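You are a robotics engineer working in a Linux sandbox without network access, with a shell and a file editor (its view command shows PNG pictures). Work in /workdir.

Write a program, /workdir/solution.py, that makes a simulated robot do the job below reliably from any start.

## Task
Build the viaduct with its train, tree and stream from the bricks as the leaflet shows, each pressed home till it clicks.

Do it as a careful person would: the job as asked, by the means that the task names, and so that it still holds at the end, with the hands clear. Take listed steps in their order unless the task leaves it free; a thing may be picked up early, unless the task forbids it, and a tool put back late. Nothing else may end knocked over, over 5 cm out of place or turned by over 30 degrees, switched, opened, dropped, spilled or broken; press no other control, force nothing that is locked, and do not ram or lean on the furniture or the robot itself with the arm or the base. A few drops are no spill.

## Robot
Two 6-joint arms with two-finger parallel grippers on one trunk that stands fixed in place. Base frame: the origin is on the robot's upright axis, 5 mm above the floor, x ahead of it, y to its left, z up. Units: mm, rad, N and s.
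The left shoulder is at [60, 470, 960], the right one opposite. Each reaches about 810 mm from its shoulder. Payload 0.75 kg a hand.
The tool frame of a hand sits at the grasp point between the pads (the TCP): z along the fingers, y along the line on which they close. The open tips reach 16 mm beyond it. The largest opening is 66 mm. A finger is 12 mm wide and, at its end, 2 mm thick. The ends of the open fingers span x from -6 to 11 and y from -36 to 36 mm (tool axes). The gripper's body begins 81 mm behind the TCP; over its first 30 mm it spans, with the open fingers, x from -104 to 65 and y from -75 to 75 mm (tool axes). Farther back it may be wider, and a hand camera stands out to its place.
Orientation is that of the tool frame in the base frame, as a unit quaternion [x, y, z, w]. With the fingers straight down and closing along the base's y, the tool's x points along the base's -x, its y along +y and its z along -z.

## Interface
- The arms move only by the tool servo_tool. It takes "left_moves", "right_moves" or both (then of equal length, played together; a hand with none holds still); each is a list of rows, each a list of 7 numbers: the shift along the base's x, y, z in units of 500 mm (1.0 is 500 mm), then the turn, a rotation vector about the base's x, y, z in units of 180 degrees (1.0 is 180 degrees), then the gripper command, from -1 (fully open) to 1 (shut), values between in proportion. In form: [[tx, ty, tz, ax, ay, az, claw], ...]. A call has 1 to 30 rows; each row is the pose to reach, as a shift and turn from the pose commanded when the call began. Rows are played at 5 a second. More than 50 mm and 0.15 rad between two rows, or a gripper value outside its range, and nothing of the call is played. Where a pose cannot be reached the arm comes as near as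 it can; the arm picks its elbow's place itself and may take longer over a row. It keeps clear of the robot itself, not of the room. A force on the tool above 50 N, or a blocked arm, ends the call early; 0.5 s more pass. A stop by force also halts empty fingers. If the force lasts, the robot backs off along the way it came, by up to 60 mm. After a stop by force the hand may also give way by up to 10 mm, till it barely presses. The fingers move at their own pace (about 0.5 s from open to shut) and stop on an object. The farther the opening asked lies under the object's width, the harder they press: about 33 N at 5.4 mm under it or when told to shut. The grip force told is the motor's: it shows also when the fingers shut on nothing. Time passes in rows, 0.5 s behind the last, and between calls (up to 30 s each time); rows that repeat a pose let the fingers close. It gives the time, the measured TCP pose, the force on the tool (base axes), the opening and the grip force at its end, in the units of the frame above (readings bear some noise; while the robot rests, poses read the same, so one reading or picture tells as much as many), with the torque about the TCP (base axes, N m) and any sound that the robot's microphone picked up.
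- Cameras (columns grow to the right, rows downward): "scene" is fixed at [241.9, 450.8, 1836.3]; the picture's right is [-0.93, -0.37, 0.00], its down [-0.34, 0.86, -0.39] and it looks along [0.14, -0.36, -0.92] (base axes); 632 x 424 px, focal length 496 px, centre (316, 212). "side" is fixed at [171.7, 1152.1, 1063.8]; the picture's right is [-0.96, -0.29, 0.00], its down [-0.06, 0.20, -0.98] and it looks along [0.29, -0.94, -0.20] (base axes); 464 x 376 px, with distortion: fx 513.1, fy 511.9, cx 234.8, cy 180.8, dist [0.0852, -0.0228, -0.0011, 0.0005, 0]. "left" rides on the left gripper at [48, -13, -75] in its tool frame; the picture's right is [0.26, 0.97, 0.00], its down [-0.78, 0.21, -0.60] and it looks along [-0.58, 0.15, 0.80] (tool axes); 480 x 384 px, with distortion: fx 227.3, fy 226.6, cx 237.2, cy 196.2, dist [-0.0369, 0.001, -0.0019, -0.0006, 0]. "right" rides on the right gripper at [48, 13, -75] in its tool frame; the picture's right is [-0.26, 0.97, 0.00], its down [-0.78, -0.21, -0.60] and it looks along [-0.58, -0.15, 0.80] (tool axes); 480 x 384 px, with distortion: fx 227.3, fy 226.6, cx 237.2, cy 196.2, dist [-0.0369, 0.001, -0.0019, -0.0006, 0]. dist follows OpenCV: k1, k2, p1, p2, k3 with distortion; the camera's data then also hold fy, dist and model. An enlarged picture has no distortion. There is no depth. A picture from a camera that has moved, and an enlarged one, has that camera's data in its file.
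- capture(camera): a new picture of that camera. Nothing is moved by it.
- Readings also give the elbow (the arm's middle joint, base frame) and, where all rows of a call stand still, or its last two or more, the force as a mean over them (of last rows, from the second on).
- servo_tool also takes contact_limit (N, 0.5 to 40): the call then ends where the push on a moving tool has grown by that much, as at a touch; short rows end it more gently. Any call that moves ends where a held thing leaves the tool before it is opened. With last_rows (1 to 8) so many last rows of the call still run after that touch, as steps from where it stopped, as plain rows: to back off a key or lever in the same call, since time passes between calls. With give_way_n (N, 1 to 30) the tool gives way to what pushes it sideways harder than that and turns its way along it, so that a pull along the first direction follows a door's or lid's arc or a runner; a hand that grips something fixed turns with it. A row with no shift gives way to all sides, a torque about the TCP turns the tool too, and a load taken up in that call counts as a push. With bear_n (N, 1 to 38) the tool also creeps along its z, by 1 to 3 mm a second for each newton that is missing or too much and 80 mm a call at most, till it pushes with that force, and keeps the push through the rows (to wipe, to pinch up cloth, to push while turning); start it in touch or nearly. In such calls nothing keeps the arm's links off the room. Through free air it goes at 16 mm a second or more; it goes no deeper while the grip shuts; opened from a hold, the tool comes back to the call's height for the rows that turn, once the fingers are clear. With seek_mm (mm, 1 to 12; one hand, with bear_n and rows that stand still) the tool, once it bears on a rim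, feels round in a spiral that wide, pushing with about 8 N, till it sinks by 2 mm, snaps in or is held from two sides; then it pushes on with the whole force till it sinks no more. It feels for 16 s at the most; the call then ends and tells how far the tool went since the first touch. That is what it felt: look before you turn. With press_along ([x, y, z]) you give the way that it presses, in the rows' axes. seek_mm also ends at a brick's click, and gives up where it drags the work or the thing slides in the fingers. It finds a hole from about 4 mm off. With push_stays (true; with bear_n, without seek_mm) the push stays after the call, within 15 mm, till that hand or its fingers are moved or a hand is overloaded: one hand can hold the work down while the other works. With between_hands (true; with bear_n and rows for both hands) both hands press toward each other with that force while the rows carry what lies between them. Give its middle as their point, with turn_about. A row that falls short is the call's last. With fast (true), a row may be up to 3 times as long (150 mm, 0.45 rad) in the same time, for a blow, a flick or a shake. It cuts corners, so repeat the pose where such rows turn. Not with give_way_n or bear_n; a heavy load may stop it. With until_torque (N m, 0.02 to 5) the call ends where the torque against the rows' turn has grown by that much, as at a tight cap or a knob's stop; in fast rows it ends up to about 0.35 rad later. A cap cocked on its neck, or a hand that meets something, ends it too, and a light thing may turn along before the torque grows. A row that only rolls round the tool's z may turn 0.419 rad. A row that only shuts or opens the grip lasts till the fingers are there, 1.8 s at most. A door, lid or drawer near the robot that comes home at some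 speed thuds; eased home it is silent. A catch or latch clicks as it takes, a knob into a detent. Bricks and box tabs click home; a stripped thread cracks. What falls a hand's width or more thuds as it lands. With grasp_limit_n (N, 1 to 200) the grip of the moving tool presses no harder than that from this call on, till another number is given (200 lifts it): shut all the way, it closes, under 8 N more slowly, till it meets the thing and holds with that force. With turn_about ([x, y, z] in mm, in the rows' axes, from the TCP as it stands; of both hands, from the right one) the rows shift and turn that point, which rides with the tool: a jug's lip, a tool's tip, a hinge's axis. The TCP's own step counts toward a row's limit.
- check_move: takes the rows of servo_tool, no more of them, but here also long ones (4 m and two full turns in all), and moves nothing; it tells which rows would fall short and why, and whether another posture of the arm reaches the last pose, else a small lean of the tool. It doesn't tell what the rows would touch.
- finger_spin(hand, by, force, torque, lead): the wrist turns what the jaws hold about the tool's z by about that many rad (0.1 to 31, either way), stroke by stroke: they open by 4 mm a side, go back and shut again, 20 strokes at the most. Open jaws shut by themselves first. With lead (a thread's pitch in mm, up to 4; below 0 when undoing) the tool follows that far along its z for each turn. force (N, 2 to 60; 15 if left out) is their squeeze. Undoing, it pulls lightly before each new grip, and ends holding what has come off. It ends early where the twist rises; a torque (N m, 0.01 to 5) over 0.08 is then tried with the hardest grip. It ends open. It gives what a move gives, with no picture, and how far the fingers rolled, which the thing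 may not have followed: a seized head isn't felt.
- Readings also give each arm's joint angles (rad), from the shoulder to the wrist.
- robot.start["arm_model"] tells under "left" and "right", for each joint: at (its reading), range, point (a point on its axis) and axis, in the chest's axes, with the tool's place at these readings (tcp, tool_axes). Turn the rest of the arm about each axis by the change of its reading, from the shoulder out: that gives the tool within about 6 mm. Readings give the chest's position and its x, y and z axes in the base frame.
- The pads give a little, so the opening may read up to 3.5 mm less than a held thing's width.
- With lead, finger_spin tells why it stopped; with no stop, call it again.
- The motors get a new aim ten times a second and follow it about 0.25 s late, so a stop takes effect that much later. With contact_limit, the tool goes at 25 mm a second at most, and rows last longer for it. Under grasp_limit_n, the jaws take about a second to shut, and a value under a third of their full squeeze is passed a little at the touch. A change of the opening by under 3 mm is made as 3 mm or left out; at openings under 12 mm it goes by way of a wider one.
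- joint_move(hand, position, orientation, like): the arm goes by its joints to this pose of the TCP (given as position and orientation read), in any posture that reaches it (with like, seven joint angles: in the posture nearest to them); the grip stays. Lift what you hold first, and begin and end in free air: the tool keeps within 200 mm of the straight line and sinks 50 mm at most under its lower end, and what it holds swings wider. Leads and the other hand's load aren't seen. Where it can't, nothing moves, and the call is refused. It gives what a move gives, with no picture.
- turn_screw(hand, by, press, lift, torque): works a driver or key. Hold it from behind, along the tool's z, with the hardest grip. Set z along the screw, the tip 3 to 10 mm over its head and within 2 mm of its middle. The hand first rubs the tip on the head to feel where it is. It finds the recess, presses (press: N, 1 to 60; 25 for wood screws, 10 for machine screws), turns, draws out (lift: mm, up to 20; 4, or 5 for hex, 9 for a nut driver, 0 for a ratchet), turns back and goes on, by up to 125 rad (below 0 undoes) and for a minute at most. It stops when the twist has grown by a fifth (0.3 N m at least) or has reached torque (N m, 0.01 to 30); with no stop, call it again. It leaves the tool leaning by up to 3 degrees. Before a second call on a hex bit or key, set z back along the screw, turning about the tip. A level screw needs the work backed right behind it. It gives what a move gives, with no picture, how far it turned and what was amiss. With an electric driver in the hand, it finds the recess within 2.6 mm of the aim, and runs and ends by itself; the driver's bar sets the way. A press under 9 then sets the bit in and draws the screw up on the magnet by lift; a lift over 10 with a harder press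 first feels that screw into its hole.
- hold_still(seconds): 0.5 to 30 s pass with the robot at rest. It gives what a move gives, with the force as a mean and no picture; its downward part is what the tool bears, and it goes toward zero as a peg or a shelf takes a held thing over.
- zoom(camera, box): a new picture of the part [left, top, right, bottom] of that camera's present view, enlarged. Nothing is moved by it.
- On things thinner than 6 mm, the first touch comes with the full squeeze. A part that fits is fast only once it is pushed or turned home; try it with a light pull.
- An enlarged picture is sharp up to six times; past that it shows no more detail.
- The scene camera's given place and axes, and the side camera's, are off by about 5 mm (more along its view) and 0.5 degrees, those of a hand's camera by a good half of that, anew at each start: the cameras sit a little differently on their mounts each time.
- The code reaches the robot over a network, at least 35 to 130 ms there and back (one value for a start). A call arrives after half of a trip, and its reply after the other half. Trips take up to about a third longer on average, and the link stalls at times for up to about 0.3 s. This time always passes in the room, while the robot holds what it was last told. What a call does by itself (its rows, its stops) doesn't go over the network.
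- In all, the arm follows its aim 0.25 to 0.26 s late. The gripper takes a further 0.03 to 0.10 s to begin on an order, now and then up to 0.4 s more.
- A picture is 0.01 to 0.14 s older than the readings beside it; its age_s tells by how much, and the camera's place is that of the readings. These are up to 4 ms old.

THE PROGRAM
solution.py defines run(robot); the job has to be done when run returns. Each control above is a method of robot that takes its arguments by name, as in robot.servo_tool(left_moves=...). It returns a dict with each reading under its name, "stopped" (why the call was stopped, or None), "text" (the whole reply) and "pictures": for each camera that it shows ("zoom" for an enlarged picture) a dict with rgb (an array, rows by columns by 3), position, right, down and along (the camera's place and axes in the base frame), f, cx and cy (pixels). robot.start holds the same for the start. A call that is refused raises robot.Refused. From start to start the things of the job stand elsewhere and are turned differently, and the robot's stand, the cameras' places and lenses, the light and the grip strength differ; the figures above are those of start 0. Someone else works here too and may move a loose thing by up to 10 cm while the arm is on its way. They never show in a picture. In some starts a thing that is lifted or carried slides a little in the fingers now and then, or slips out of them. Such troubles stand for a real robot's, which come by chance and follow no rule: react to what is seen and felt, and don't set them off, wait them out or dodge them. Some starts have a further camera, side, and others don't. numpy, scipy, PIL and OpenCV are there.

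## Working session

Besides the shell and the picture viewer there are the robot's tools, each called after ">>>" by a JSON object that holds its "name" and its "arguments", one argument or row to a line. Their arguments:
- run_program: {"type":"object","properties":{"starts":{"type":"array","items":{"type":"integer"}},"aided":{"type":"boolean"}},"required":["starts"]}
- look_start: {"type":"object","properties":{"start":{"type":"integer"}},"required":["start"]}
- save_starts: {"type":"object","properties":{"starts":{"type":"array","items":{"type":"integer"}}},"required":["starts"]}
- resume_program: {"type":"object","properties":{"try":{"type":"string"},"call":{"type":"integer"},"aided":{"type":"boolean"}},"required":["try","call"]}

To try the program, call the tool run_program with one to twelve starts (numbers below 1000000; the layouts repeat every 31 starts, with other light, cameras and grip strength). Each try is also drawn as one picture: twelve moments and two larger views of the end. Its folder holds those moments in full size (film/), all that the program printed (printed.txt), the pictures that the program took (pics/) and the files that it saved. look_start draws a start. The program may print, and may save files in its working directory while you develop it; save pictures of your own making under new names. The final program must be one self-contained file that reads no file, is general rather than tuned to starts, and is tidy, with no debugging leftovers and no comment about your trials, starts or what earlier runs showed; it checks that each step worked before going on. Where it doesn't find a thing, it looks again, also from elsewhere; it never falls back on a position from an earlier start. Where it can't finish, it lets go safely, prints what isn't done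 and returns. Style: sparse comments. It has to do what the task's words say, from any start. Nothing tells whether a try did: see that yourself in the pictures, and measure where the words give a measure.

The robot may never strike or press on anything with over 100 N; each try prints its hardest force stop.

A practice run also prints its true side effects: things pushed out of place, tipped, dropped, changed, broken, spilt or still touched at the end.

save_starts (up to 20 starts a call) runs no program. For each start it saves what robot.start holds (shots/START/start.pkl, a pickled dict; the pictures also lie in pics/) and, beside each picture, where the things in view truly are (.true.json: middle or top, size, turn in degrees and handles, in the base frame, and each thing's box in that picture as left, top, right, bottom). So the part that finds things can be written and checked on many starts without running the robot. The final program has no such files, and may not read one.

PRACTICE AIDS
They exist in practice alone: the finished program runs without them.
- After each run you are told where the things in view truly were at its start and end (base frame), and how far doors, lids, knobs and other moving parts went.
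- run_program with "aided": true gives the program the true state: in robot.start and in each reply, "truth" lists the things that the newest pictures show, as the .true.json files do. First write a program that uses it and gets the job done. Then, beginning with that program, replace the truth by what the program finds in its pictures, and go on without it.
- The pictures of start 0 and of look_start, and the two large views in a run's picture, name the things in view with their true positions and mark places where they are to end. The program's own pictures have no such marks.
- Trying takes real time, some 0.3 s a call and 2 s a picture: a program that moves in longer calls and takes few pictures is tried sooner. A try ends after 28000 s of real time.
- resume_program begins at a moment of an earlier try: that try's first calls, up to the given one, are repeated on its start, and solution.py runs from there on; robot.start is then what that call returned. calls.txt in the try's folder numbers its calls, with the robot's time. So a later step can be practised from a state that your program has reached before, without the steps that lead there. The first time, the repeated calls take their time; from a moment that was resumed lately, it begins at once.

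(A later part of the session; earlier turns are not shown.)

View /workdir/pics/m.png

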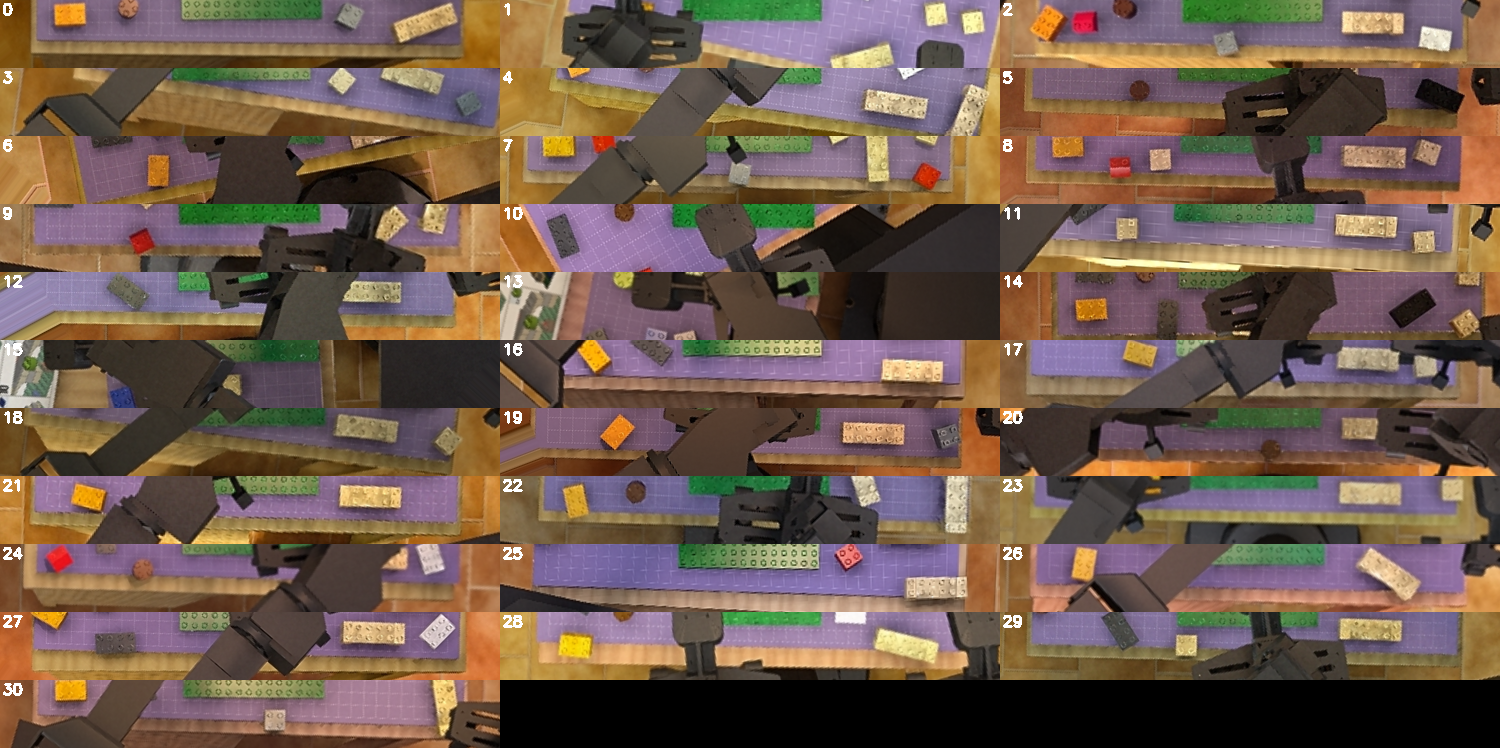

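```bash
cd /workdir && wc -l src/*.py && cat src/a_base.py src/b_vision.py
```

```text
  185 src/a_base.py
  191 src/b_vision.py
  249 src/c_arm.py
  210 src/d_survey.py
  146 src/e_sight.py
  138 src/f_plan.py
  304 src/g_build.py
 1423 total
"""Builds the brick viaduct of the leaflet with two arms, guided by the studs that the cameras see.

Lengths are in mm. A piece's frame lies at the middle of its underside, x along its length.
A hand's tip frame has the tool's axes and lies between the ends of the fingers.
"""
from collections import namedtuple
from contextlib import suppress
from copy import copy

import cv2
import numpy as np
from numpy.linalg import inv
from scipy.optimize import linear_sum_assignment
from scipy.sparse.csgraph import connected_components
from scipy.spatial import cKDTree
from scipy.spatial.transform import Rotation

PITCH, BRICK, PLATE, STUD = 16.0, 19.2, 6.4, 4.0
STUD_RADII = (4.7, 3.1)

Kind = namedtuple("Kind", "columns rows height colour shape")
KINDS = {
    "base plate": Kind(14, 6, PLATE, (60, 150, 60), "box"),
    "beige brick": Kind(2, 2, BRICK, (235, 220, 175), "box"),
    "grey brick": Kind(2, 2, BRICK, (165, 165, 165), "box"),
    "arch": Kind(6, 2, BRICK, (235, 220, 175), "arch"),
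    "deck plate": Kind(4, 2, PLATE, (95, 95, 95), "box"),
    "yellow brick": Kind(3, 2, BRICK, (245, 190, 45), "box"),
    "black brick": Kind(4, 2, BRICK, (55, 50, 45), "box"),
    "red brick": Kind(2, 2, BRICK, (215, 40, 35), "box"),
    "red slope": Kind(2, 2, BRICK, (215, 40, 35), "slope"),
    "white plate": Kind(3, 2, PLATE, (240, 240, 240), "box"),
    "blue plate": Kind(3, 2, PLATE, (65, 105, 190), "box"),
    "brown round brick": Kind(2, 2, BRICK, (130, 80, 50), "round"),
    "lime round brick": Kind(2, 2, BRICK, (195, 225, 90), "round"),
}

# The leaflet's steps. Each piece: its middle in studs from the base plate's front left corner,
# the height of its underside above the plate, and its quarter turns.
DECK = 3 * BRICK + PLATE
LEAFLET = [
    [("beige brick", column, 4, 0, 0) for column in (1, 7, 13)],
    [("grey brick", column, 4, BRICK, 0) for column in (1, 7, 13)],
    [("arch", column, 4, 2 * BRICK, 0) for column in (4, 10)],
    [("deck plate", column, 4, 3 * BRICK, 0) for column in (3, 7, 11)],
    [("yellow brick", 3.5, 4, DECK, 0), ("black brick", 8, 4, DECK, 0)],
    [("red brick", 7, 4, DECK + BRICK, 0), ("red slope", 9, 4, DECK + BRICK, 0)],
    [("white plate", 6.5, 4, DECK + 2 * BRICK, 0)],
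    [("blue plate", 4, 1.5, 0, 1), ("brown round brick", 10, 1, 0, 0)],
    [("lime round brick", 10, 1, BRICK, 0)],
]

WORKSPACE = np.array([[200.0, -560.0], [780.0, 740.0]])
TABLE_GUESS = 740.0
TRUNK_FRONT, TRUNK_TOP = 192.0, 852.0
LEAFLET_SLOPE, LEAFLET_HEIGHT = 3.0, 330.0

OPEN, PICK_OPENING, RELEASE_OPENING = 66.0, 46.0, 40.0
HOVER = 38.0
WHOLE_VIEW, CLOSE_VIEW, FINGER_VIEW = [0, 0, 480, 384], [80, 0, 400, 256], [100, 60, 380, 284]
RELAY_COST = 6.0
TIP_IN_TOOL = (3.0, 0.0, 16.0)
STIFFNESS = 230e3
JOINTS = [0, 1, 3, 4, 5, 6]
DEG = np.pi / 180


class Trouble(Exception):
    """A step did not work out."""


# ---------------------------------------------------------------- geometry

def rot(vector):
    return cv2.Rodrigues(np.asarray(vector, float))[0]


def rotvec(R):
    return Rotation.from_matrix(R).as_rotvec()


def pose(R, p=(0, 0, 0)):
    T = np.eye(4)
    T[:3, :3], T[:3, 3] = R, p
    return T


def shift(x=0.0, y=0.0, z=0.0):
    return pose(np.eye(3), (x, y, z))


def flat(x, y, z, yaw):
    return pose(rot((0, 0, yaw)), (x, y, z))


def twist(six):
    return pose(rot(six[3:]), six[:3])


def untwist(T):
    return np.r_[T[:3, 3], rotvec(T[:3, :3])]


def carry(T, points):
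    return points @ T[:3, :3].T + T[:3, 3]


def yaw_of(T):
    return np.arctan2(T[1, 0], T[0, 0])


def norm(vectors):
    return np.linalg.norm(vectors, axis=-1)


def grid(*axes):
    return np.stack(np.meshgrid(*axes, indexing="ij"), -1).reshape(-1, len(axes)).astype(float)


def along(a, b, spacing=2.0, margin=1.5):
    """Points on the segment a-b, and its direction at each."""
    a, b = np.array(a, float), np.array(b, float)
    length = norm(b - a)
    steps = np.linspace(margin, length - margin, max(2, int(length / spacing)))
    direction = np.tile((b - a) / length, (len(steps), 1))
    return a + steps[:, None] * direction, direction


class Piece:
    def __init__(self, name, T):
        self.name, self.T, self.kind, self.seat = name, T, KINDS[name], np.eye(4)
        columns, rows, self.height = self.kind[:3]
        self.half = np.array([columns, rows]) * PITCH / 2 - 0.2
        self.top = self.height + STUD
        self.studs = grid((np.arange(columns) - (columns - 1) / 2) * PITCH,
                          (np.arange(rows) - (rows - 1) / 2) * PITCH, [self.top])
        self.turns = (0, 1, 2, 3) if columns == rows else (0, 2)
        if self.kind.shape == "slope":
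            self.studs, self.turns = self.studs[:2], (0,)

    def edges(self, eye):
        """Points and directions of the body's edges that face an eye (in the piece's frame)."""
        (a, b), h = self.half, self.height
        if self.kind.shape == "round":
            angle = np.arange(0, 360, 6) * DEG
            angle = angle[np.abs(np.sin(2 * angle)) < 0.7]
            out = np.c_[np.cos(angle), np.sin(angle), 0 * angle]
            ahead, facing = out[:, [1, 0, 2]] * (-1, 1, 0), out @ eye > a + 2
            return np.r_[out * a + (0, 0, h), out[facing] * a], np.r_[ahead, ahead[facing]]
        outline = [(-a, 0), (a, 0), (a, h), (-a, h)]
        if self.kind.shape == "slope":
            outline[2:3] = [(a, h / 4), (0, h)]
        corners = np.array(outline)
        ahead = np.roll(corners, -1, 0) - corners
        facing = ((eye[[0, 2]] - corners) * ahead[:, ::-1] * (1, -1)).sum(1) > 0
        lines = []
        for i, ((x, z), (dx, dz)) in enumerate(zip(corners, ahead)):
            if facing[i] or facing[i - 1]:
                lines.append(along((x, -b, z), (x, b, z)))
            for y in (-b, b):
                side_seen = eye[1] * np.sign(y) > b + 8 and (i or self.kind.shape != "arch")
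                if facing[i] or side_seen:
                    lines.append(along((x, y, z), (x + dx, y, z + dz)))
        return tuple(np.vstack(part) for part in zip(*lines))

    def hides(self, eye, points, margin=1.0):
        """Which of the points the piece hides from the eye."""
        to_own = inv(self.T)
        return blocked(carry(to_own, eye), carry(to_own, points),
                       np.r_[-self.half - margin, 0.5], np.r_[self.half + margin, self.height + 1])

    def distance(self, points):
        local = carry(inv(self.T), points)
        outside = np.abs(local - (0, 0, self.top / 2)) - np.r_[self.half, self.top / 2]
        return norm(np.maximum(outside, 0)) + np.minimum(outside.max(-1), 0)


def blocked(eye, points, low, high):
    """Whether the lines from the eye to the points pass through a box."""
    ray = points - eye + 1e-9
    a, b = (low - eye) / ray, (high - eye) / ray
    enter, leave = np.minimum(a, b).max(-1), np.maximum(a, b).min(-1)
    return (enter < leave) & (enter < 1) & (leave > 0)


# ---------------------------------------------------------------- pictures

class View:
    """One undistorted picture with its camera."""

    def __init__(self, picture):
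        self.rgb = picture["rgb"]
        self.K = np.array([[picture["f"], 0, picture["cx"] - 0.5],
                           [0, picture.get("fy", picture["f"]), picture["cy"] - 0.5], [0, 0, 1]])
        if "dist" in picture:
            self.rgb = cv2.undistort(self.rgb, self.K, np.array(picture["dist"], float))
        axes = np.c_[picture["right"], picture["down"], picture["along"]]
        self.T = pose(Rotation.from_matrix(axes).as_matrix(), picture["position"])
        self.log = np.log(self.rgb.astype(np.float32) + 15)
        self.size = np.array(self.rgb.shape[1::-1])
        self.clear = np.ones(self.rgb.shape[:2], np.float32)

    def pixels(self, points):
        return points[..., :2] / np.maximum(points[..., 2:], 1) * np.diag(self.K)[:2] + self.K[:2, 2]

    def on_plane(self, M, pixels, z):
        """Where pixels lie at height z of a frame whose pose in the camera is M."""
        C = inv(M)
        rays = np.c_[pixels, np.ones(len(pixels))] @ (C[:3, :3] @ inv(self.K)).T
        return C[:3, 3] + rays * (z - C[2, 3]) / np.minimum(rays[:, 2:], -1e-3)

    def box(self, middle, zoom):
        """The part of the picture round a pixel that is enlarged so many times."""
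        size = self.size / zoom
        corner = np.clip(middle - size / 2, 0, self.size - size)
        return [int(round(edge)) for edge in np.r_[corner, corner + size]]

    def shows(self, points):
        return (sample(self.clear, self.pixels(points)) > 0.99) & (points[..., 2] > 20)

    def from_above(self, image, M, z, low, high, step):
        H = self.K @ M[:3] @ np.array([[step, 0, low[0]], [0, step, low[1]], [0, 0, z], [0, 0, 1]])
        size = tuple(int(n) for n in (np.array(high) - low) / step)
        return cv2.warpPerspective(image, H, size, flags=cv2.INTER_LINEAR | cv2.WARP_INVERSE_MAP,
                                   borderMode=cv2.BORDER_REPLICATE)

    def rings(self, M, z, low, high, step=1 / 3, least=0.55):
        """Tops of studs at height z within a rectangle of the frame M: places and strengths."""
        tops = ring_score(self.from_above(self.log, M, z, low, high, step), step)
        # A stud's foot makes a second ring, nearer to the point under the camera.
        eye = inv(M)[:3, 3]
        part = STUD / (eye[2] - z + STUD)
        feet = cv2.warpAffine(tops, np.c_[np.eye(2) * (1 - part), (eye[:2] - low) / step * part], tops.shape[::-1],
                              flags=cv2.INTER_CUBIC | cv2.WARP_INVERSE_MAP)
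        score = tops + 0.35 * feet
        highest = cv2.dilate(score, np.ones((int(10 / step) | 1,) * 2, np.uint8))
        j, i = np.array(np.nonzero(((score >= highest) & (score > least))[1:-1, 1:-1])) + 1
        x = i + vertex(score[j, i - 1], score[j, i], score[j, i + 1])
        y = j + vertex(score[j - 1, i], score[j, i], score[j + 1, i])
        points = np.c_[x * step + low[0], y * step + low[1], np.full(len(x), z)]
        whole = self.shows(carry(M, rims(points))).all(1)
        return points[whole], score[j, i][whole]

    def edge_near(self, pixels, normals, reach):
        """For each pixel, how far along its normal the best edge lies, and how strong it is."""
        offsets = np.arange(-reach - 1, reach + 1.1, 0.5)
        line = pixels[:, None] + offsets[:, None] * normals[:, None]
        sideways = normals[:, None, ::-1] * (1, -1)
        profile = sum(sample(self.log, line + k * sideways) for k in (-2, -1, 0, 1, 2)) / 5
        strength = norm(profile[:, 3:] - profile[:, :-3])
        offsets = (offsets[3:] + offsets[:-3]) / 2
        inner = strength[:, 1:-1]
        peak = (inner >= strength[:, :-2]) & (inner >= strength[:, 2:])
        best = (peak * inner * np.exp(-(offsets[1:-1] / reach) ** 2)).argmax(1)
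        rows = np.arange(len(best))
        fine = vertex(*(strength[rows, best + k] for k in range(3)))
        return offsets[best + 1] + 0.5 * np.clip(fine, -1, 1), (peak * inner)[rows, best]


def sample(image, pixels):
    at = np.asarray(pixels, np.float32).reshape(-1, 2)
    parts = [cv2.remap(image, at[None, k:k + 30000], None, cv2.INTER_LINEAR)[0]
             for k in range(0, len(at), 30000)]
    values = np.concatenate(parts) if parts else np.zeros(0)
    return values.reshape(np.shape(pixels)[:-1] + image.shape[2:])


def vertex(before, at, after):
    return (after - before) / (2 * (2 * at - before - after) + 1e-9)


def rims(studs):
    return studs[:, None] + STUD_RADII[0] * np.array([[1, 0, 0], [-1, 0, 0], [0, 1, 0], [0, -1, 0]])


def ring_score(image, step):
    """How well the edges round each pixel run along the two circles of a stud's top."""
    image = cv2.GaussianBlur(image, (0, 0), 0.7)
    gx = cv2.Sobel(image, cv2.CV_32F, 1, 0, scale=1 / (8 * step))
    gy = cv2.Sobel(image, cv2.CV_32F, 0, 1, scale=1 / (8 * step))
    xx, yy, xy = (cv2.transform(a * b, np.ones((1, 3))) for a, b in ((gx, gx), (gy, gy), (gx, gy)))
    size = np.sqrt(xx + yy + 1e-6)
    scale = size * (size / 2 + cv2.GaussianBlur(size, (0, 0), 2 / step) / 2 + 0.02)
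    y, x = np.mgrid[-int(6 / step):int(6 / step) + 1, -int(6 / step):int(6 / step) + 1] * step
    weight = sum(np.exp(-0.5 * ((np.hypot(x, y) - r) / 0.3) ** 2) / r for r in STUD_RADII)
    kernel = weight / weight.sum() * np.exp(2j * np.arctan2(y, x))
    return (cv2.filter2D((xx - yy) / scale, -1, kernel.real.copy())
            + cv2.filter2D(2 * xy / scale, -1, kernel.imag.copy()))


def normals_of(view, M, points, directions):
    pixels = view.pixels(carry(M, points))
    ahead = view.pixels(carry(M, points + 0.1 * directions)) - pixels
    return pixels, ahead[:, ::-1] * (-1, 1) / (norm(ahead)[:, None] + 1e-12)


def stud_marks(studs, pixels, sigma=0.08):
    """Marks are rows of: point of the model, pixel, normal, spread in mm."""
    return np.vstack([np.c_[studs, pixels, np.tile(n + (sigma,), (len(studs), 1))] for n in ((1, 0), (0, 1))])


def edge_marks(view, M, points, directions, reach):
    if not len(points):
        return np.zeros((0, 8))
    pixels, normals = normals_of(view, M, points, directions)
    per_mm = view.K[0, 0] / np.median(carry(M, points)[:, 2])
    offsets, strength = view.edge_near(pixels, normals, max(2.0, round(reach * per_mm)))
    marks = np.c_[points, pixels + offsets[:, None] * normals, normals, np.full(len(points), 0.2)]
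    return marks[strength > 0.03]


def misfit(view, M, marks):
    """By how many mm each mark misses."""
    seen = carry(M, marks[:, :3])
    return ((view.pixels(seen) - marks[:, 3:5]) * marks[:, 5:7]).sum(1) * seen[:, 2] / view.K[0, 0]


def fit_pose(view, M, marks, prior, start=None, widths=(20, 8, 4, 2.5, 2.5, 2.5)):
    """The twist that brings a model at M onto its marks, given its prior covariance; and its covariance."""
    six = np.zeros(6) if start is None else start.copy()
    known = inv(prior)
    for width in widths:
        miss = misfit(view, M @ twist(six), marks)
        J = np.array([misfit(view, M @ twist(six + d), marks) - miss for d in np.eye(6) * 1e-4]).T * 1e4
        weight = 1 / (marks[:, 7] ** 2 + (miss / width) ** 2)
        covariance = inv(known + J.T * weight @ J)
        six -= covariance @ (known @ six + J.T @ (weight * miss))
    return six, covariance


def spread(*sigmas):
    return np.diag(np.square(sigmas))


def finger_outline(opening):
    """Points and directions of the fingers' outline in the tip frame, the fingers to their left."""
    lines = []
    for side in (-1, 1):
        y = opening / 2
        corners = np.array([[9.65, y + 13.38, -25], [4.95, y + 1.43, 0], [4.95, y - 0.15, 0],
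                            [-4.95, y - 0.15, 0], [-11.97, y + 1.79, -20]]) * (1, side, 1)
        for a, b in ((0, 1), (2, 3), (3, 4)):
            points, directions = along(corners[a], corners[b], norm(corners[a] - corners[b]) / 12)
            lines.append((points, directions * side))
    return tuple(np.vstack(part) for part in zip(*lines))


def locate_fingers(view, mount, opening):
    """The camera's true pose in the tip frame, and the share of the fingers' outline that fits it."""
    points, directions = finger_outline(opening)
    M, best = inv(mount), np.zeros(3)
    grey = view.rgb.max(2).astype(np.float32) ** 0.5
    for step, count in ((2.0, 9), (0.6, 4)):
        normals = normals_of(view, M @ shift(*best), points, directions)[1] * 2 * step
        blurred = cv2.GaussianBlur(grey, (0, 0), 1.5 * step)
        shifts = best + grid(*[np.arange(-count, count + 1) * step] * 3)
        pixels = view.pixels(carry(M, points + shifts[:, None]))
        contrast = sample(blurred, pixels + normals) - sample(blurred, pixels - normals)
        best = shifts[np.minimum(contrast, 4).mean(1).argmax()]
    six = np.r_[best, 0, 0, 0]
    for reach in (1.2, 0.6):
        marks = edge_marks(view, M @ twist(six), points, directions, reach)
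        six = fit_pose(view, M, marks, spread(6, 6, 6, 0.002, 0.002, 0.002), six, (4, 2, 1, 0.5))[0]
    M = M @ twist(six)
    return inv(M), np.sum(np.abs(misfit(view, M, marks)) < 0.25) / len(points)


def mask_fingers(view, mount, opening):
    for side in (-1, 1):
        corners = [(sign * (5.5 + widening * back), side * (opening / 2 + out + leaning * back), -back)
                   for back in (-0.5, 62) for sign in (-1, 1)
                   for out, leaning, widening in ((-0.5, 0.09, 0.36 if sign < 0 else 0.2), (2, 0.55, 0.2))]
        pixels = view.pixels(carry(inv(mount), np.array(corners)))
        cv2.fillConvexPoly(view.clear, cv2.convexHull(pixels.round().astype(np.int32)), 0)
```

```bash
cd /workdir && cat src/c_arm.py src/d_survey.py
```

```text
# ---------------------------------------------------------------- arms

class Arm:
    """The kinematics of one arm, as its motors read."""

    def __init__(self, model, chest):
        self.at = np.array(model["at"])[JOINTS]
        self.limits = np.array(model["range"])[JOINTS]
        self.points = carry(chest, np.array(model["point"])[JOINTS])
        axes = np.array(model["axis"])[JOINTS] @ chest[:3, :3].T
        self.axes = axes / norm(axes)[:, None]
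        self.home = chest @ pose(Rotation.from_matrix(np.transpose(model["tool_axes"])).as_matrix(), model["tcp"])
        self.shoulder, elbow, wrist = self.points[[1, 2, 4]]
        self.links = norm(np.array([elbow - self.shoulder, wrist - elbow, self.home[:3, 3] - wrist]))
        self.signs = np.sign([self.axes[0, 2], 1, 1, self.axes[3] @ (wrist - elbow), 1,
                              self.axes[5] @ self.home[:3, 2]])
        self.zero = np.zeros(6)
        self.zero = self.at - self.angles(self.home)

    def frames(self, q):
        T, frames = np.eye(4), []
        for axis, point, turn in zip(self.axes, self.points, q - self.at):
            R = rot(axis * turn)
            T = T @ pose(R, point - R @ point)
            frames.append(T)
        return frames

    def tool(self, q):
        return self.frames(q)[-1] @ self.home

    def jacobian(self, q, point):
        frames = self.frames(q)
        axes = np.array([T[:3, :3] @ axis for T, axis in zip(frames, self.axes)])
        points = np.array([carry(T, p) for T, p in zip(frames, self.points)])
        return np.r_[np.cross(axes, point - points).T, axes.T]

    def angles(self, T):
        """Joint angles, elbow up, for tool poses (any leading shape)."""
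        upper, fore, hand = self.links
        x, y, z = np.moveaxis(T[..., :3, 3] - hand * T[..., :3, 2] - self.shoulder, -1, 0)
        swing, far = np.arctan2(y, x), np.sqrt(x * x + y * y + z * z)
        bend = np.arccos(np.clip((far ** 2 - upper ** 2 - fore ** 2) / (2 * upper * fore), -1, np.cos(0.27)))
        lean = np.arctan2(np.hypot(x, y), z) - np.arctan2(fore * np.sin(bend), upper + fore * np.cos(bend))
        c, s, cf, sf = (f(a)[..., None] for a in (swing, lean + bend) for f in (np.cos, np.sin))
        outward, across = c * T[..., 0, :3] + s * T[..., 1, :3], c * T[..., 1, :3] - s * T[..., 0, :3]
        under, ahead = cf * outward - sf * T[..., 2, :3], sf * outward + cf * T[..., 2, :3]
        wrist = (np.arctan2(across[..., 2], under[..., 2]), np.arccos(np.clip(ahead[..., 2], -1, 1)),
                 np.arctan2(ahead[..., 1], -ahead[..., 0]))
        return np.stack((swing, lean, bend) + wrist, -1) * self.signs + self.zero

    def room(self, q):
        """The angle left to the nearest joint limit, straight elbow or straight wrist."""
        to_limits = np.minimum(q - self.limits[:, 0], self.limits[:, 1] - q).min(-1)
        return np.minimum(to_limits, np.minimum((q[..., 2] - self.zero[2] - 0.3) / 2.5, q[..., 4] - 0.2))


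class Hand:
    """Moves one hand, and learns from its camera where the fingers truly are."""

    # Unknown errors: offsets and gains of the joints, the arm's seat, the tool, and a rest that changes with posture.
    SIGMAS = np.r_[0.015, 0.015, 0.02, 0.04, 0.04, 0.04, [0.005] * 6,
                   9, 9, 15, 0.01, 0.01, 0.01, 1, 1, 1, 0.005, 0.005, 0.005, 1, 1, 1, 0.004, 0.004, 0.004]

    def __init__(self, robot, side):
        self.robot, self.side, self.clicks = robot, side, 0
        start = robot.start
        self.arm = Arm(start["arm_model"][side], pose(np.eye(3), start["chest position"]))
        self.errors, self.doubt = np.zeros(len(self.SIGMAS)), spread(*self.SIGMAS)
        self.read(start)
        self.lens = View(start["pictures"][side])
        self.mount = inv(self.tip()) @ self.lens.T
        self.lens.clear = cv2.rectangle(0 * self.lens.clear, CLOSE_VIEW[:2], CLOSE_VIEW[2:], 1, cv2.FILLED)
        mask_fingers(self.lens, self.mount, 2 * PITCH)
        self.command, self.asked, self.last_look = self.q, OPEN, self.q
        self.friction = np.c_[[0.0015, 0.012, 0.007, 0.004, 0.004, 0.002], np.full(6, 0.01), np.zeros(6)]
        self.friction_doubt = np.tile(spread(0.003, 0.012, 0.003), (6, 1, 1))
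        self.sense, self.trim = np.zeros(6), np.zeros(6)
        outward = np.sign(self.arm.shoulder[1])
        self.berth = grip(outward * np.pi / 2, 0, (50, outward * 250, 1010))
        self.held = self.hold = self.origin = None
        self.parked = self.calibrated = False

    def read(self, reply):
        self.reply = reply
        q = np.array(reply[self.side + "_joint angles"])[JOINTS]
        p = self.arm.tool(q)[:3, 3]
        J = self.arm.jacobian(q, p)[:3]
        self.q = q + J.T @ np.linalg.solve(J @ J.T + 100 ** 2 * np.eye(3), reply[self.side + "_position"] - p)
        self.opening = reply[self.side + "_gripper_width"]
        self.force = np.array(reply[self.side + "_contact_force"])
        self.listen(reply)

    def listen(self, reply):
        heard = str(reply.get("heard"))
        self.clicks += heard.count("click") - heard.count("pop")

    def flaws(self, errors):
        offsets, gains, seat, tool, rest = errors.reshape(5, 6)
        seat = shift(*self.arm.shoulder) @ twist(seat) @ shift(*-self.arm.shoulder)
        return offsets - gains * self.arm.at, 1 + gains, seat, shift(*TIP_IN_TOOL) @ twist(tool + rest)

    def tip(self, q=None, errors=None):
        offsets, gains, seat, fingers = self.flaws(self.errors if errors is None else errors)
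        return seat @ self.arm.tool(offsets + gains * (self.q if q is None else q)) @ fingers

    def angles(self, tips):
        offsets, gains, seat, fingers = self.flaws(self.errors)
        return (self.arm.angles(inv(seat) @ tips @ inv(fingers)) - offsets) / gains

    def send(self, commands):
        """Plays joint commands as rows."""
        rows, start = [], self.arm.tool(self.command)
        for q in commands:
            T = self.arm.tool(q)
            turn = rotvec(T[:3, :3] @ start[:3, :3].T)
            rows.append(np.r_[(T - start)[:3, 3] / 500, turn / np.pi, 1 - 2 * self.asked / OPEN].tolist())
        try:
            self.read(self.robot.servo_tool(**{self.side + "_moves": rows}))
        except self.robot.Refused as refusal:
            raise Trouble(str(refusal)) from refusal
        self.command, self.parked = commands[-1], False
        if self.reply["stopped"]:
            self.command = self.q
            raise Trouble(self.reply["stopped"])

    def take_command(self):
        """Sets the commanded pose outright, since rows only tell changes to it."""
        q = self.angles(shift(z=15) @ self.tip())
        T = self.arm.tool(q)
        try:
            self.read(self.robot.joint_move(hand=self.side, position=T[:3, 3].tolist(),
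                                            orientation=Rotation.from_matrix(T[:3, :3]).as_quat().tolist(),
                                            like=np.insert(q, 2, 0).tolist()))
            self.command = q
        except self.robot.Refused:
            pass

    def loads(self, q):
        """What holds each joint back: friction against its last motion, weight, and a steady rest."""
        return np.c_[self.sense, self.arm.jacobian(q, self.arm.tool(q)[:3, 3])[2] / 400, np.ones(6)]

    def follow(self, before, path):
        """Leads each joint along the path by as much as it is held back."""
        commands = []
        for q in path:
            self.sense = np.clip(self.sense + (q - before) / 0.002, -1, 1)
            commands.append(q + self.trim + (self.loads(q) * self.friction).sum(1))
            before = q
        commands = self.divided([self.command] + commands)
        for k in range(0, len(commands), 30):
            self.send(commands[k:k + 30])

    def divided(self, stops, stride=49, turn=0.148):
        path = []
        for start, end in zip(stops, stops[1:]):
            poses = [self.arm.tool(start + (end - start) * t) for t in np.linspace(0, 1, 5)]
            steps = np.array([untwist(inv(a) @ b) for a, b in zip(poses, poses[1:])])
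            count = int(4 * max(norm(steps[:, :3]).max() / stride, norm(steps[:, 3:]).max() / turn)) + 1
            path += [start + (end - start) * (k + 1) / count for k in range(count)]
        return path

    def swing(self, *stops):
        """Goes through joint postures in free air, eases into the last and notes the lag left there."""
        path = [self.q] + self.divided((self.q,) + stops, 42, 0.135)
        last = path[-1] - path[-2]
        self.trim = np.zeros(6)
        self.follow(self.q, path[1:-1] + [path[-1] - part * last for part in (0.35, 0.08, 0)])
        loads = self.loads(self.q)
        surprise = self.command - self.q - (loads * self.friction).sum(1)
        pull = np.einsum("jab,jb->ja", self.friction_doubt, loads)
        gain = pull / ((pull * loads).sum(1, keepdims=True) + 0.004 ** 2)
        self.friction += gain * np.clip(surprise, -0.03, 0.03)[:, None]
        self.friction_doubt += spread(0.0001, 0.0005, 0.0002) - gain[:, :, None] * pull[:, None]

    def line(self, start, end):
        """Joint postures on the straight way from one tip pose to another."""
        count = int(np.ceil(norm((end - start)[:3, 3]) / 40))
        return [self.angles(shift(*(start - end)[:3, 3] * k / count) @ end) for k in range(count)][::-1]

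    def slide(self, end):
        self.swing(*self.line(self.tip(), end))

    def nearest(self, tip):
        """Joint angles for a pose close by, with the wrist making up for a small lag of the first joint."""
        step = self.angles(tip) - self.angles(self.tip())
        lag = step[0] if abs(step[0]) < 0.005 else 0
        J = self.arm.jacobian(self.q, carry(tip, np.array([0, 0, 6]))) * np.c_[[1, 1, 1, 10, 10, 60]]
        return self.q + step + lag * np.r_[-1, np.linalg.pinv(J[:, 1:]) @ J[:, 0]]

    def dab(self, tip):
        """Lifts the hand a little and lets it down to a pose: sticky joints cannot make a small step."""
        path = [self.nearest(shift(z=z) @ tip) for z in (6, 2.5, 0)]
        self.follow(path[-1], path)

    def correct(self, tip):
        self.trim = np.clip(self.trim + 0.5 * (self.nearest(tip) - self.q), -0.025, 0.025)

    def reach(self, tip, leeway):
        self.slide(tip)
        for _ in range(6):
            miss = (self.tip() - tip)[:3, 3]
            if abs(miss[2]) < leeway and norm(miss[:2]) < 2.5:
                break
            self.correct(tip)
            self.dab(tip)

    def press(self, force):
        """Presses straight down, then eases off until the hand bears only its own weight."""
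        give = self.arm.jacobian(self.q, (self.arm.tool(self.q) @ shift(*TIP_IN_TOOL))[:3, 3])[2] / STIFFNESS
        self.sense = np.zeros(6)
        slack = self.q + (self.loads(self.q) * self.friction).sum(1)
        self.send(self.divided([self.command - give * force * part for part in (0, 0.4, 0.8, 1, 1, 0.3)] + [slack]))

    def open_to(self, opening):
        self.asked = opening
        self.send([self.command])

    def picture(self, box):
        reply = self.robot.zoom(camera=self.side, box=box)
        self.listen(reply)
        view = View(reply["pictures"]["zoom"])
        mask_fingers(view, self.mount, self.opening)
        return view

    def camera(self, errors=None):
        return self.tip(errors=errors) @ self.mount

    def expect(self, T):
        """The pose in the camera of a frame T, and how it changes with the arm's errors."""
        fade = np.exp(-norm((self.q - self.last_look) * (1, 1, 1, 0.5, 0.5, 0.2)) / 2)
        keep = np.r_[np.ones(24), np.full(6, fade)]
        self.errors, self.last_look = self.errors * keep, self.q
        self.doubt = self.doubt * np.outer(keep, keep) + spread(*self.SIGMAS) * (1 - keep ** 2)
        M = inv(self.camera()) @ T
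        nudges = np.diag(self.SIGMAS) * 0.01
        H = np.array([untwist(inv(M) @ inv(self.camera(self.errors + d)) @ T) for d in nudges]).T
        return M, H / np.diag(nudges)

    def learn(self, H, prior, six, covariance):
        gain = self.doubt @ H.T @ inv(prior)
        self.errors = self.errors + gain @ six
        self.doubt = self.doubt - gain @ (prior - covariance) @ gain.T


def grip(heading, lean, at=(0, 0, 0)):
    """The tip's pose with the camera toward the heading and the wrist leaning that way."""
    return pose(rot((0, 0, heading)) @ rot((0, lean, 0)) @ np.diag([1.0, -1, -1]), at)


# ---------------------------------------------------------------- finding the pieces

class Cluster:
    """Stud tops on one square lattice, as seen from an eye and projected on a level plane."""

    def __init__(self, points, strengths, yaw, eye):
        self.points, self.strengths, self.yaw, self.eye = points, strengths, yaw, eye
        local = (points - points[norm(points - points.mean(0)).argmin()]) @ rot((0, 0, yaw))[:, :2]
        pitch = np.median(cKDTree(local).query(local, 2)[0][:, 1])
        self.cells = np.round(local / pitch)
        self.cells -= self.cells.min(0)

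    def at_height(self, z):
        return self.eye + (self.points - self.eye) * (z - self.eye[2]) / (self.points[0, 2] - self.eye[2])

    def fit(self, z):
        """The frame of the first cell if the studs lie at height z, and their true height by their spacing."""
        seen, cells = self.at_height(z) @ (1, 1j, 0), self.cells @ (PITCH, 1j * PITCH)
        arms = cells - cells.mean()
        factor = (seen * arms.conj()).sum() / (np.abs(arms) ** 2).sum()
        origin = seen.mean() - cells.mean() * factor / abs(factor)
        return flat(origin.real, origin.imag, z, np.angle(factor)), self.eye[2] + (z - self.eye[2]) / abs(factor)

    def placements(self, piece, floor):
        """All poses of a piece standing on the floor that put some of its studs on this lattice."""
        frame = self.fit(floor + piece.top)[0]
        for quarter in range(4):
            turn = flat(0, 0, 0, quarter * np.pi / 2)
            studs = carry(turn, piece.studs)
            slack = np.round(self.cells.max(0) - np.ptp(studs[:, :2], axis=0) / PITCH)
            for cell in grid(*[np.arange(min(n, 0), max(n, 0) + 1) for n in slack]):
                yield frame @ shift(*(np.r_[cell * PITCH, 0] - studs.min(0))) @ turn

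    def agreement(self, piece):
        """Studs found less studs missing or left over."""
        studs = carry(piece.T, piece.studs)
        on_piece = cKDTree(studs).query(self.at_height(studs[0, 2]))[0] < 5
        return np.where(on_piece, 1, -1) @ self.strengths - 0.6 * (len(studs) - on_piece.sum())


def clusters_of(points, strengths, eye, tolerance):
    if len(points) < 2:
        return []
    pairs = cKDTree(points).query_pairs(PITCH * (1 + tolerance), output_type="ndarray")
    links = (points[pairs[:, 1]] - points[pairs[:, 0]]) @ (1, 1j, 0)
    keep = np.abs(links) > PITCH * (1 - tolerance)
    for _ in range(2):
        pairs, links = pairs[keep], links[keep]
        joined = np.zeros((len(points),) * 2, bool)
        joined[tuple(pairs.T)] = True
        count, labels = connected_components(joined, directed=False)
        fourfold, means = np.exp(4j * np.angle(links)), np.zeros(count, complex)
        np.add.at(means, labels[pairs[:, 0]], fourfold * strengths[pairs].prod(1))
        keep = np.abs(np.angle(fourfold * means[labels[pairs[:, 0]]].conj())) < 6 * tolerance
    return [Cluster(points[labels == k], strengths[labels == k], np.angle(means[k]) / 4, eye)
            for k in np.flatnonzero(means)]


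def gather_rings(views, z):
    """The stud tops near height z in pictures from one place, without doubles."""
    points, strengths = [], []
    for view in views:
        corners = view.on_plane(inv(view.T), grid((0, view.size[0]), (0, view.size[1])), z)[:, :2]
        low, high = np.maximum(corners.min(0), WORKSPACE[0]), np.minimum(corners.max(0), WORKSPACE[1])
        found = view.rings(inv(view.T), z, low, np.maximum(high, low + 50), step=0.45, least=0.64)
        points.append(found[0])
        strengths.append(found[1])
    points, strengths = np.vstack(points), np.concatenate(strengths)
    rivals = cKDTree(points).query_ball_point(points, 6)
    best = [k for k, near in enumerate(rivals) if near[strengths[near].argmax()] == k]
    return points[best], strengths[best]


def colour_of(view, piece):
    middle = piece.studs.mean(0) - (0, 0, STUD / 2)
    reach = np.ptp(piece.studs, axis=0) / 2 + 3
    spots = middle + grid(np.linspace(-1, 1, 7), np.linspace(-1, 1, 7), [0]) * reach
    return np.median(sample(view.log, view.pixels(carry(inv(view.T) @ piece.T, spots))), 0)


def colour_gap(colour, piece):
    difference = colour - np.log(np.array(piece.kind.colour) + 15.0)
    return np.hypot(norm(difference - difference.mean()) / 0.15, difference.mean() / 0.3)


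def outline_strength(views, piece):
    view = min(views, key=lambda v: np.abs(v.pixels((inv(v.T) @ piece.T)[:3, 3]) / v.size - 0.5).max())
    M = inv(view.T) @ piece.T
    return view.edge_near(*normals_of(view, M, *piece.edges(inv(M)[:3, 3])), 2.0)[1].mean()


def identify(clusters, names, views, overview, tint, table):
    """Gives the names to the clusters that suit them best in studs, height and colour."""
    costs, pieces = np.full((len(names), len(clusters) + len(names)), 7.0), {}
    for name in set(names):
        for k, cluster in enumerate(clusters):
            options = [Piece(name, T) for T in cluster.placements(Piece(name, None), table)]
            piece = max(options, key=cluster.agreement)
            if cluster.agreement(piece) > 0:
                options = [p for p in options if cluster.agreement(p) > cluster.agreement(piece) - 1e-6]
                piece = max(options, key=lambda p: outline_strength(views, p))
            top = table + piece.top
            leeway = (cluster.eye[2] - top) * (0.004 + 0.012 / np.sqrt(cluster.cells.var(0).sum() * len(cluster.cells)))
            costs[np.array(names) == name, k] = (
                6 * (1 - cluster.agreement(piece) / cluster.strengths.sum()) + 3 / cluster.strengths.sum()
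                + colour_gap(colour_of(overview, piece) - tint, piece)
                + min(abs(cluster.fit(top)[1] - top) / (leeway + 2), 3))
            pieces[name, k] = piece
    return [pieces[names[i], k] for i, k in zip(*linear_sum_assignment(costs)) if k < len(clusters)]


def scene_tiles(robot, overview, z):
    """Enlarged pictures that cover the part of the workspace which the scene camera shows."""
    M = inv(overview.T)
    spots = carry(M, grid(*[np.arange(low, high + 1, 20) for low, high in zip(*WORKSPACE)], [z]))
    spots = spots[overview.shows(spots)]
    zoom = np.clip(1.6 * np.median(spots[:, 2]) / overview.K[0, 0], 1, 6)
    pixels = overview.pixels(spots)
    step = overview.size / zoom - 8
    cells = np.unique((pixels - pixels.min(0)) // step, axis=0)
    return [View(robot.zoom(camera="scene", box=overview.box(middle, zoom))["pictures"]["zoom"])
            for middle in pixels.min(0) + (cells + 0.5) * step]


class Site:
    """What is known of the table, the model on its base plate and the loose pieces."""

    def __init__(self, table):
        self.table, self.base = table, Piece("base plate", None)
        self.model, self.loose = [self.base], []
        self.to_do = [entry for step in LEAFLET for entry in step]
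        self.home = self.spots = self.back = None

    def target(self, name, column, row, level, turns):
        x, y = (np.array([column, row]) - np.array(self.base.kind[:2]) / 2) * PITCH
        return Piece(name, self.base.T @ flat(x, y, PLATE + level, turns * np.pi / 2))

    def joints(self, target):
        """The studs of the model that a piece takes in, in its own frame."""
        studs = np.vstack([carry(inv(target.T) @ piece.T, piece.studs) for piece in self.model])
        return studs[(np.abs(studs - (0, 0, STUD)) < np.r_[target.half, 1]).all(1)]

    def free_side(self, target):
        """The direction, in a piece's own frame, away from the parts of the model that it must pass closely."""
        away = np.zeros(2)
        for side in np.r_[np.eye(2), -np.eye(2)]:
            beside = carry(target.T, grid(*(side * (target.half + 3))[:, None], np.arange(STUD + 1, 60, 5)))
            away -= side * any(piece.distance(beside).min() < 0 for piece in self.model)
        return away

    def relief(self, without=None, daring=0.0):
        pieces = [piece for piece in self.model + self.loose if piece is not without]
        return Relief(pieces, self.table, self.back + (0, 0, daring))

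    def add(self, piece, T):
        piece.T, piece.seat = T, inv(self.base.T) @ T
        self.loose.remove(piece)
        self.model.append(piece)
        self.to_do = self.to_do[1:]

    def move_model(self, T):
        for piece in self.model:
            piece.T = T @ piece.seat

    def find_model(self, cluster, rings, overview):
        tree, before = cKDTree(rings), self.base.T

        def score(T):
            self.move_model(T)
            studs = carry(T, self.base.studs)
            met = tree.query(studs[in_sight(overview, overview.T, studs, self.model)])[0] < 3
            return met.sum() - 0.5 * (~met).sum() + (0 if before is None else 5 * T[:2, 0] @ before[:2, 0])

        self.move_model(max(cluster.placements(self.base, self.table), key=score))

    def strangers(self, points, eye, known):
        """Which of the ring centres do not belong to the known pieces."""
        on_table = eye + (points - eye) * (self.table - eye[2]) / (points[:, 2:] - eye[2])
        return ~np.any([piece.hides(eye, on_table, 3) for piece in known], 0)

    def survey(self, robot):
        overview = View(robot.capture(camera="scene")["pictures"]["scene"])
        eye, z = overview.T[:3, 3], self.table + BRICK
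        views = scene_tiles(robot, overview, z)
        points, strengths = gather_rings(views, z)
        plate = max(clusters_of(points, strengths, eye, 0.07), key=lambda c: len(c.cells), default=None)
        if plate is None or len(plate.cells) < 14:
            raise Trouble("the base plate is not in sight")
        if self.home is None:
            self.table = plate.fit(z)[1] - self.base.top
        self.find_model(plate, eye + (points - eye) * (self.table + self.base.top - eye[2]) / (z - eye[2]), overview)
        free = self.strangers(points, eye, self.model)
        clusters, tint = clusters_of(points[free], strengths[free], eye, 0.11), np.zeros(3)
        for _ in range(3):
            self.loose = identify(clusters, [entry[0] for entry in self.to_do], views, overview, tint, self.table)
            tint = np.median([colour_of(overview, piece) - np.log(np.array(piece.kind.colour) + 15.0)
                              for piece in self.loose + [self.base]], 0)

    def lay_out(self):
        """Takes the ground that the pieces cover as the free table, with the leaflet standing behind it."""
        self.home = self.base.T
        corners = np.vstack([carry(piece.T, piece_points(piece)) for piece in self.model + self.loose])
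        hull = cv2.convexHull(corners[:, :2].astype(np.float32))
        self.spots = np.array([spot for spot in grid(*[np.arange(low, high, 16) for low, high in zip(*WORKSPACE)])
                               if cv2.pointPolygonTest(hull, tuple(spot), True) > 28])
        angle = ((cv2.minAreaRect(hull)[2] + 45) % 90 - 45) * DEG
        away = np.array([np.cos(angle), np.sin(angle)])
        self.back = np.r_[away, (corners[:, :2] @ away).max() + 25]
```

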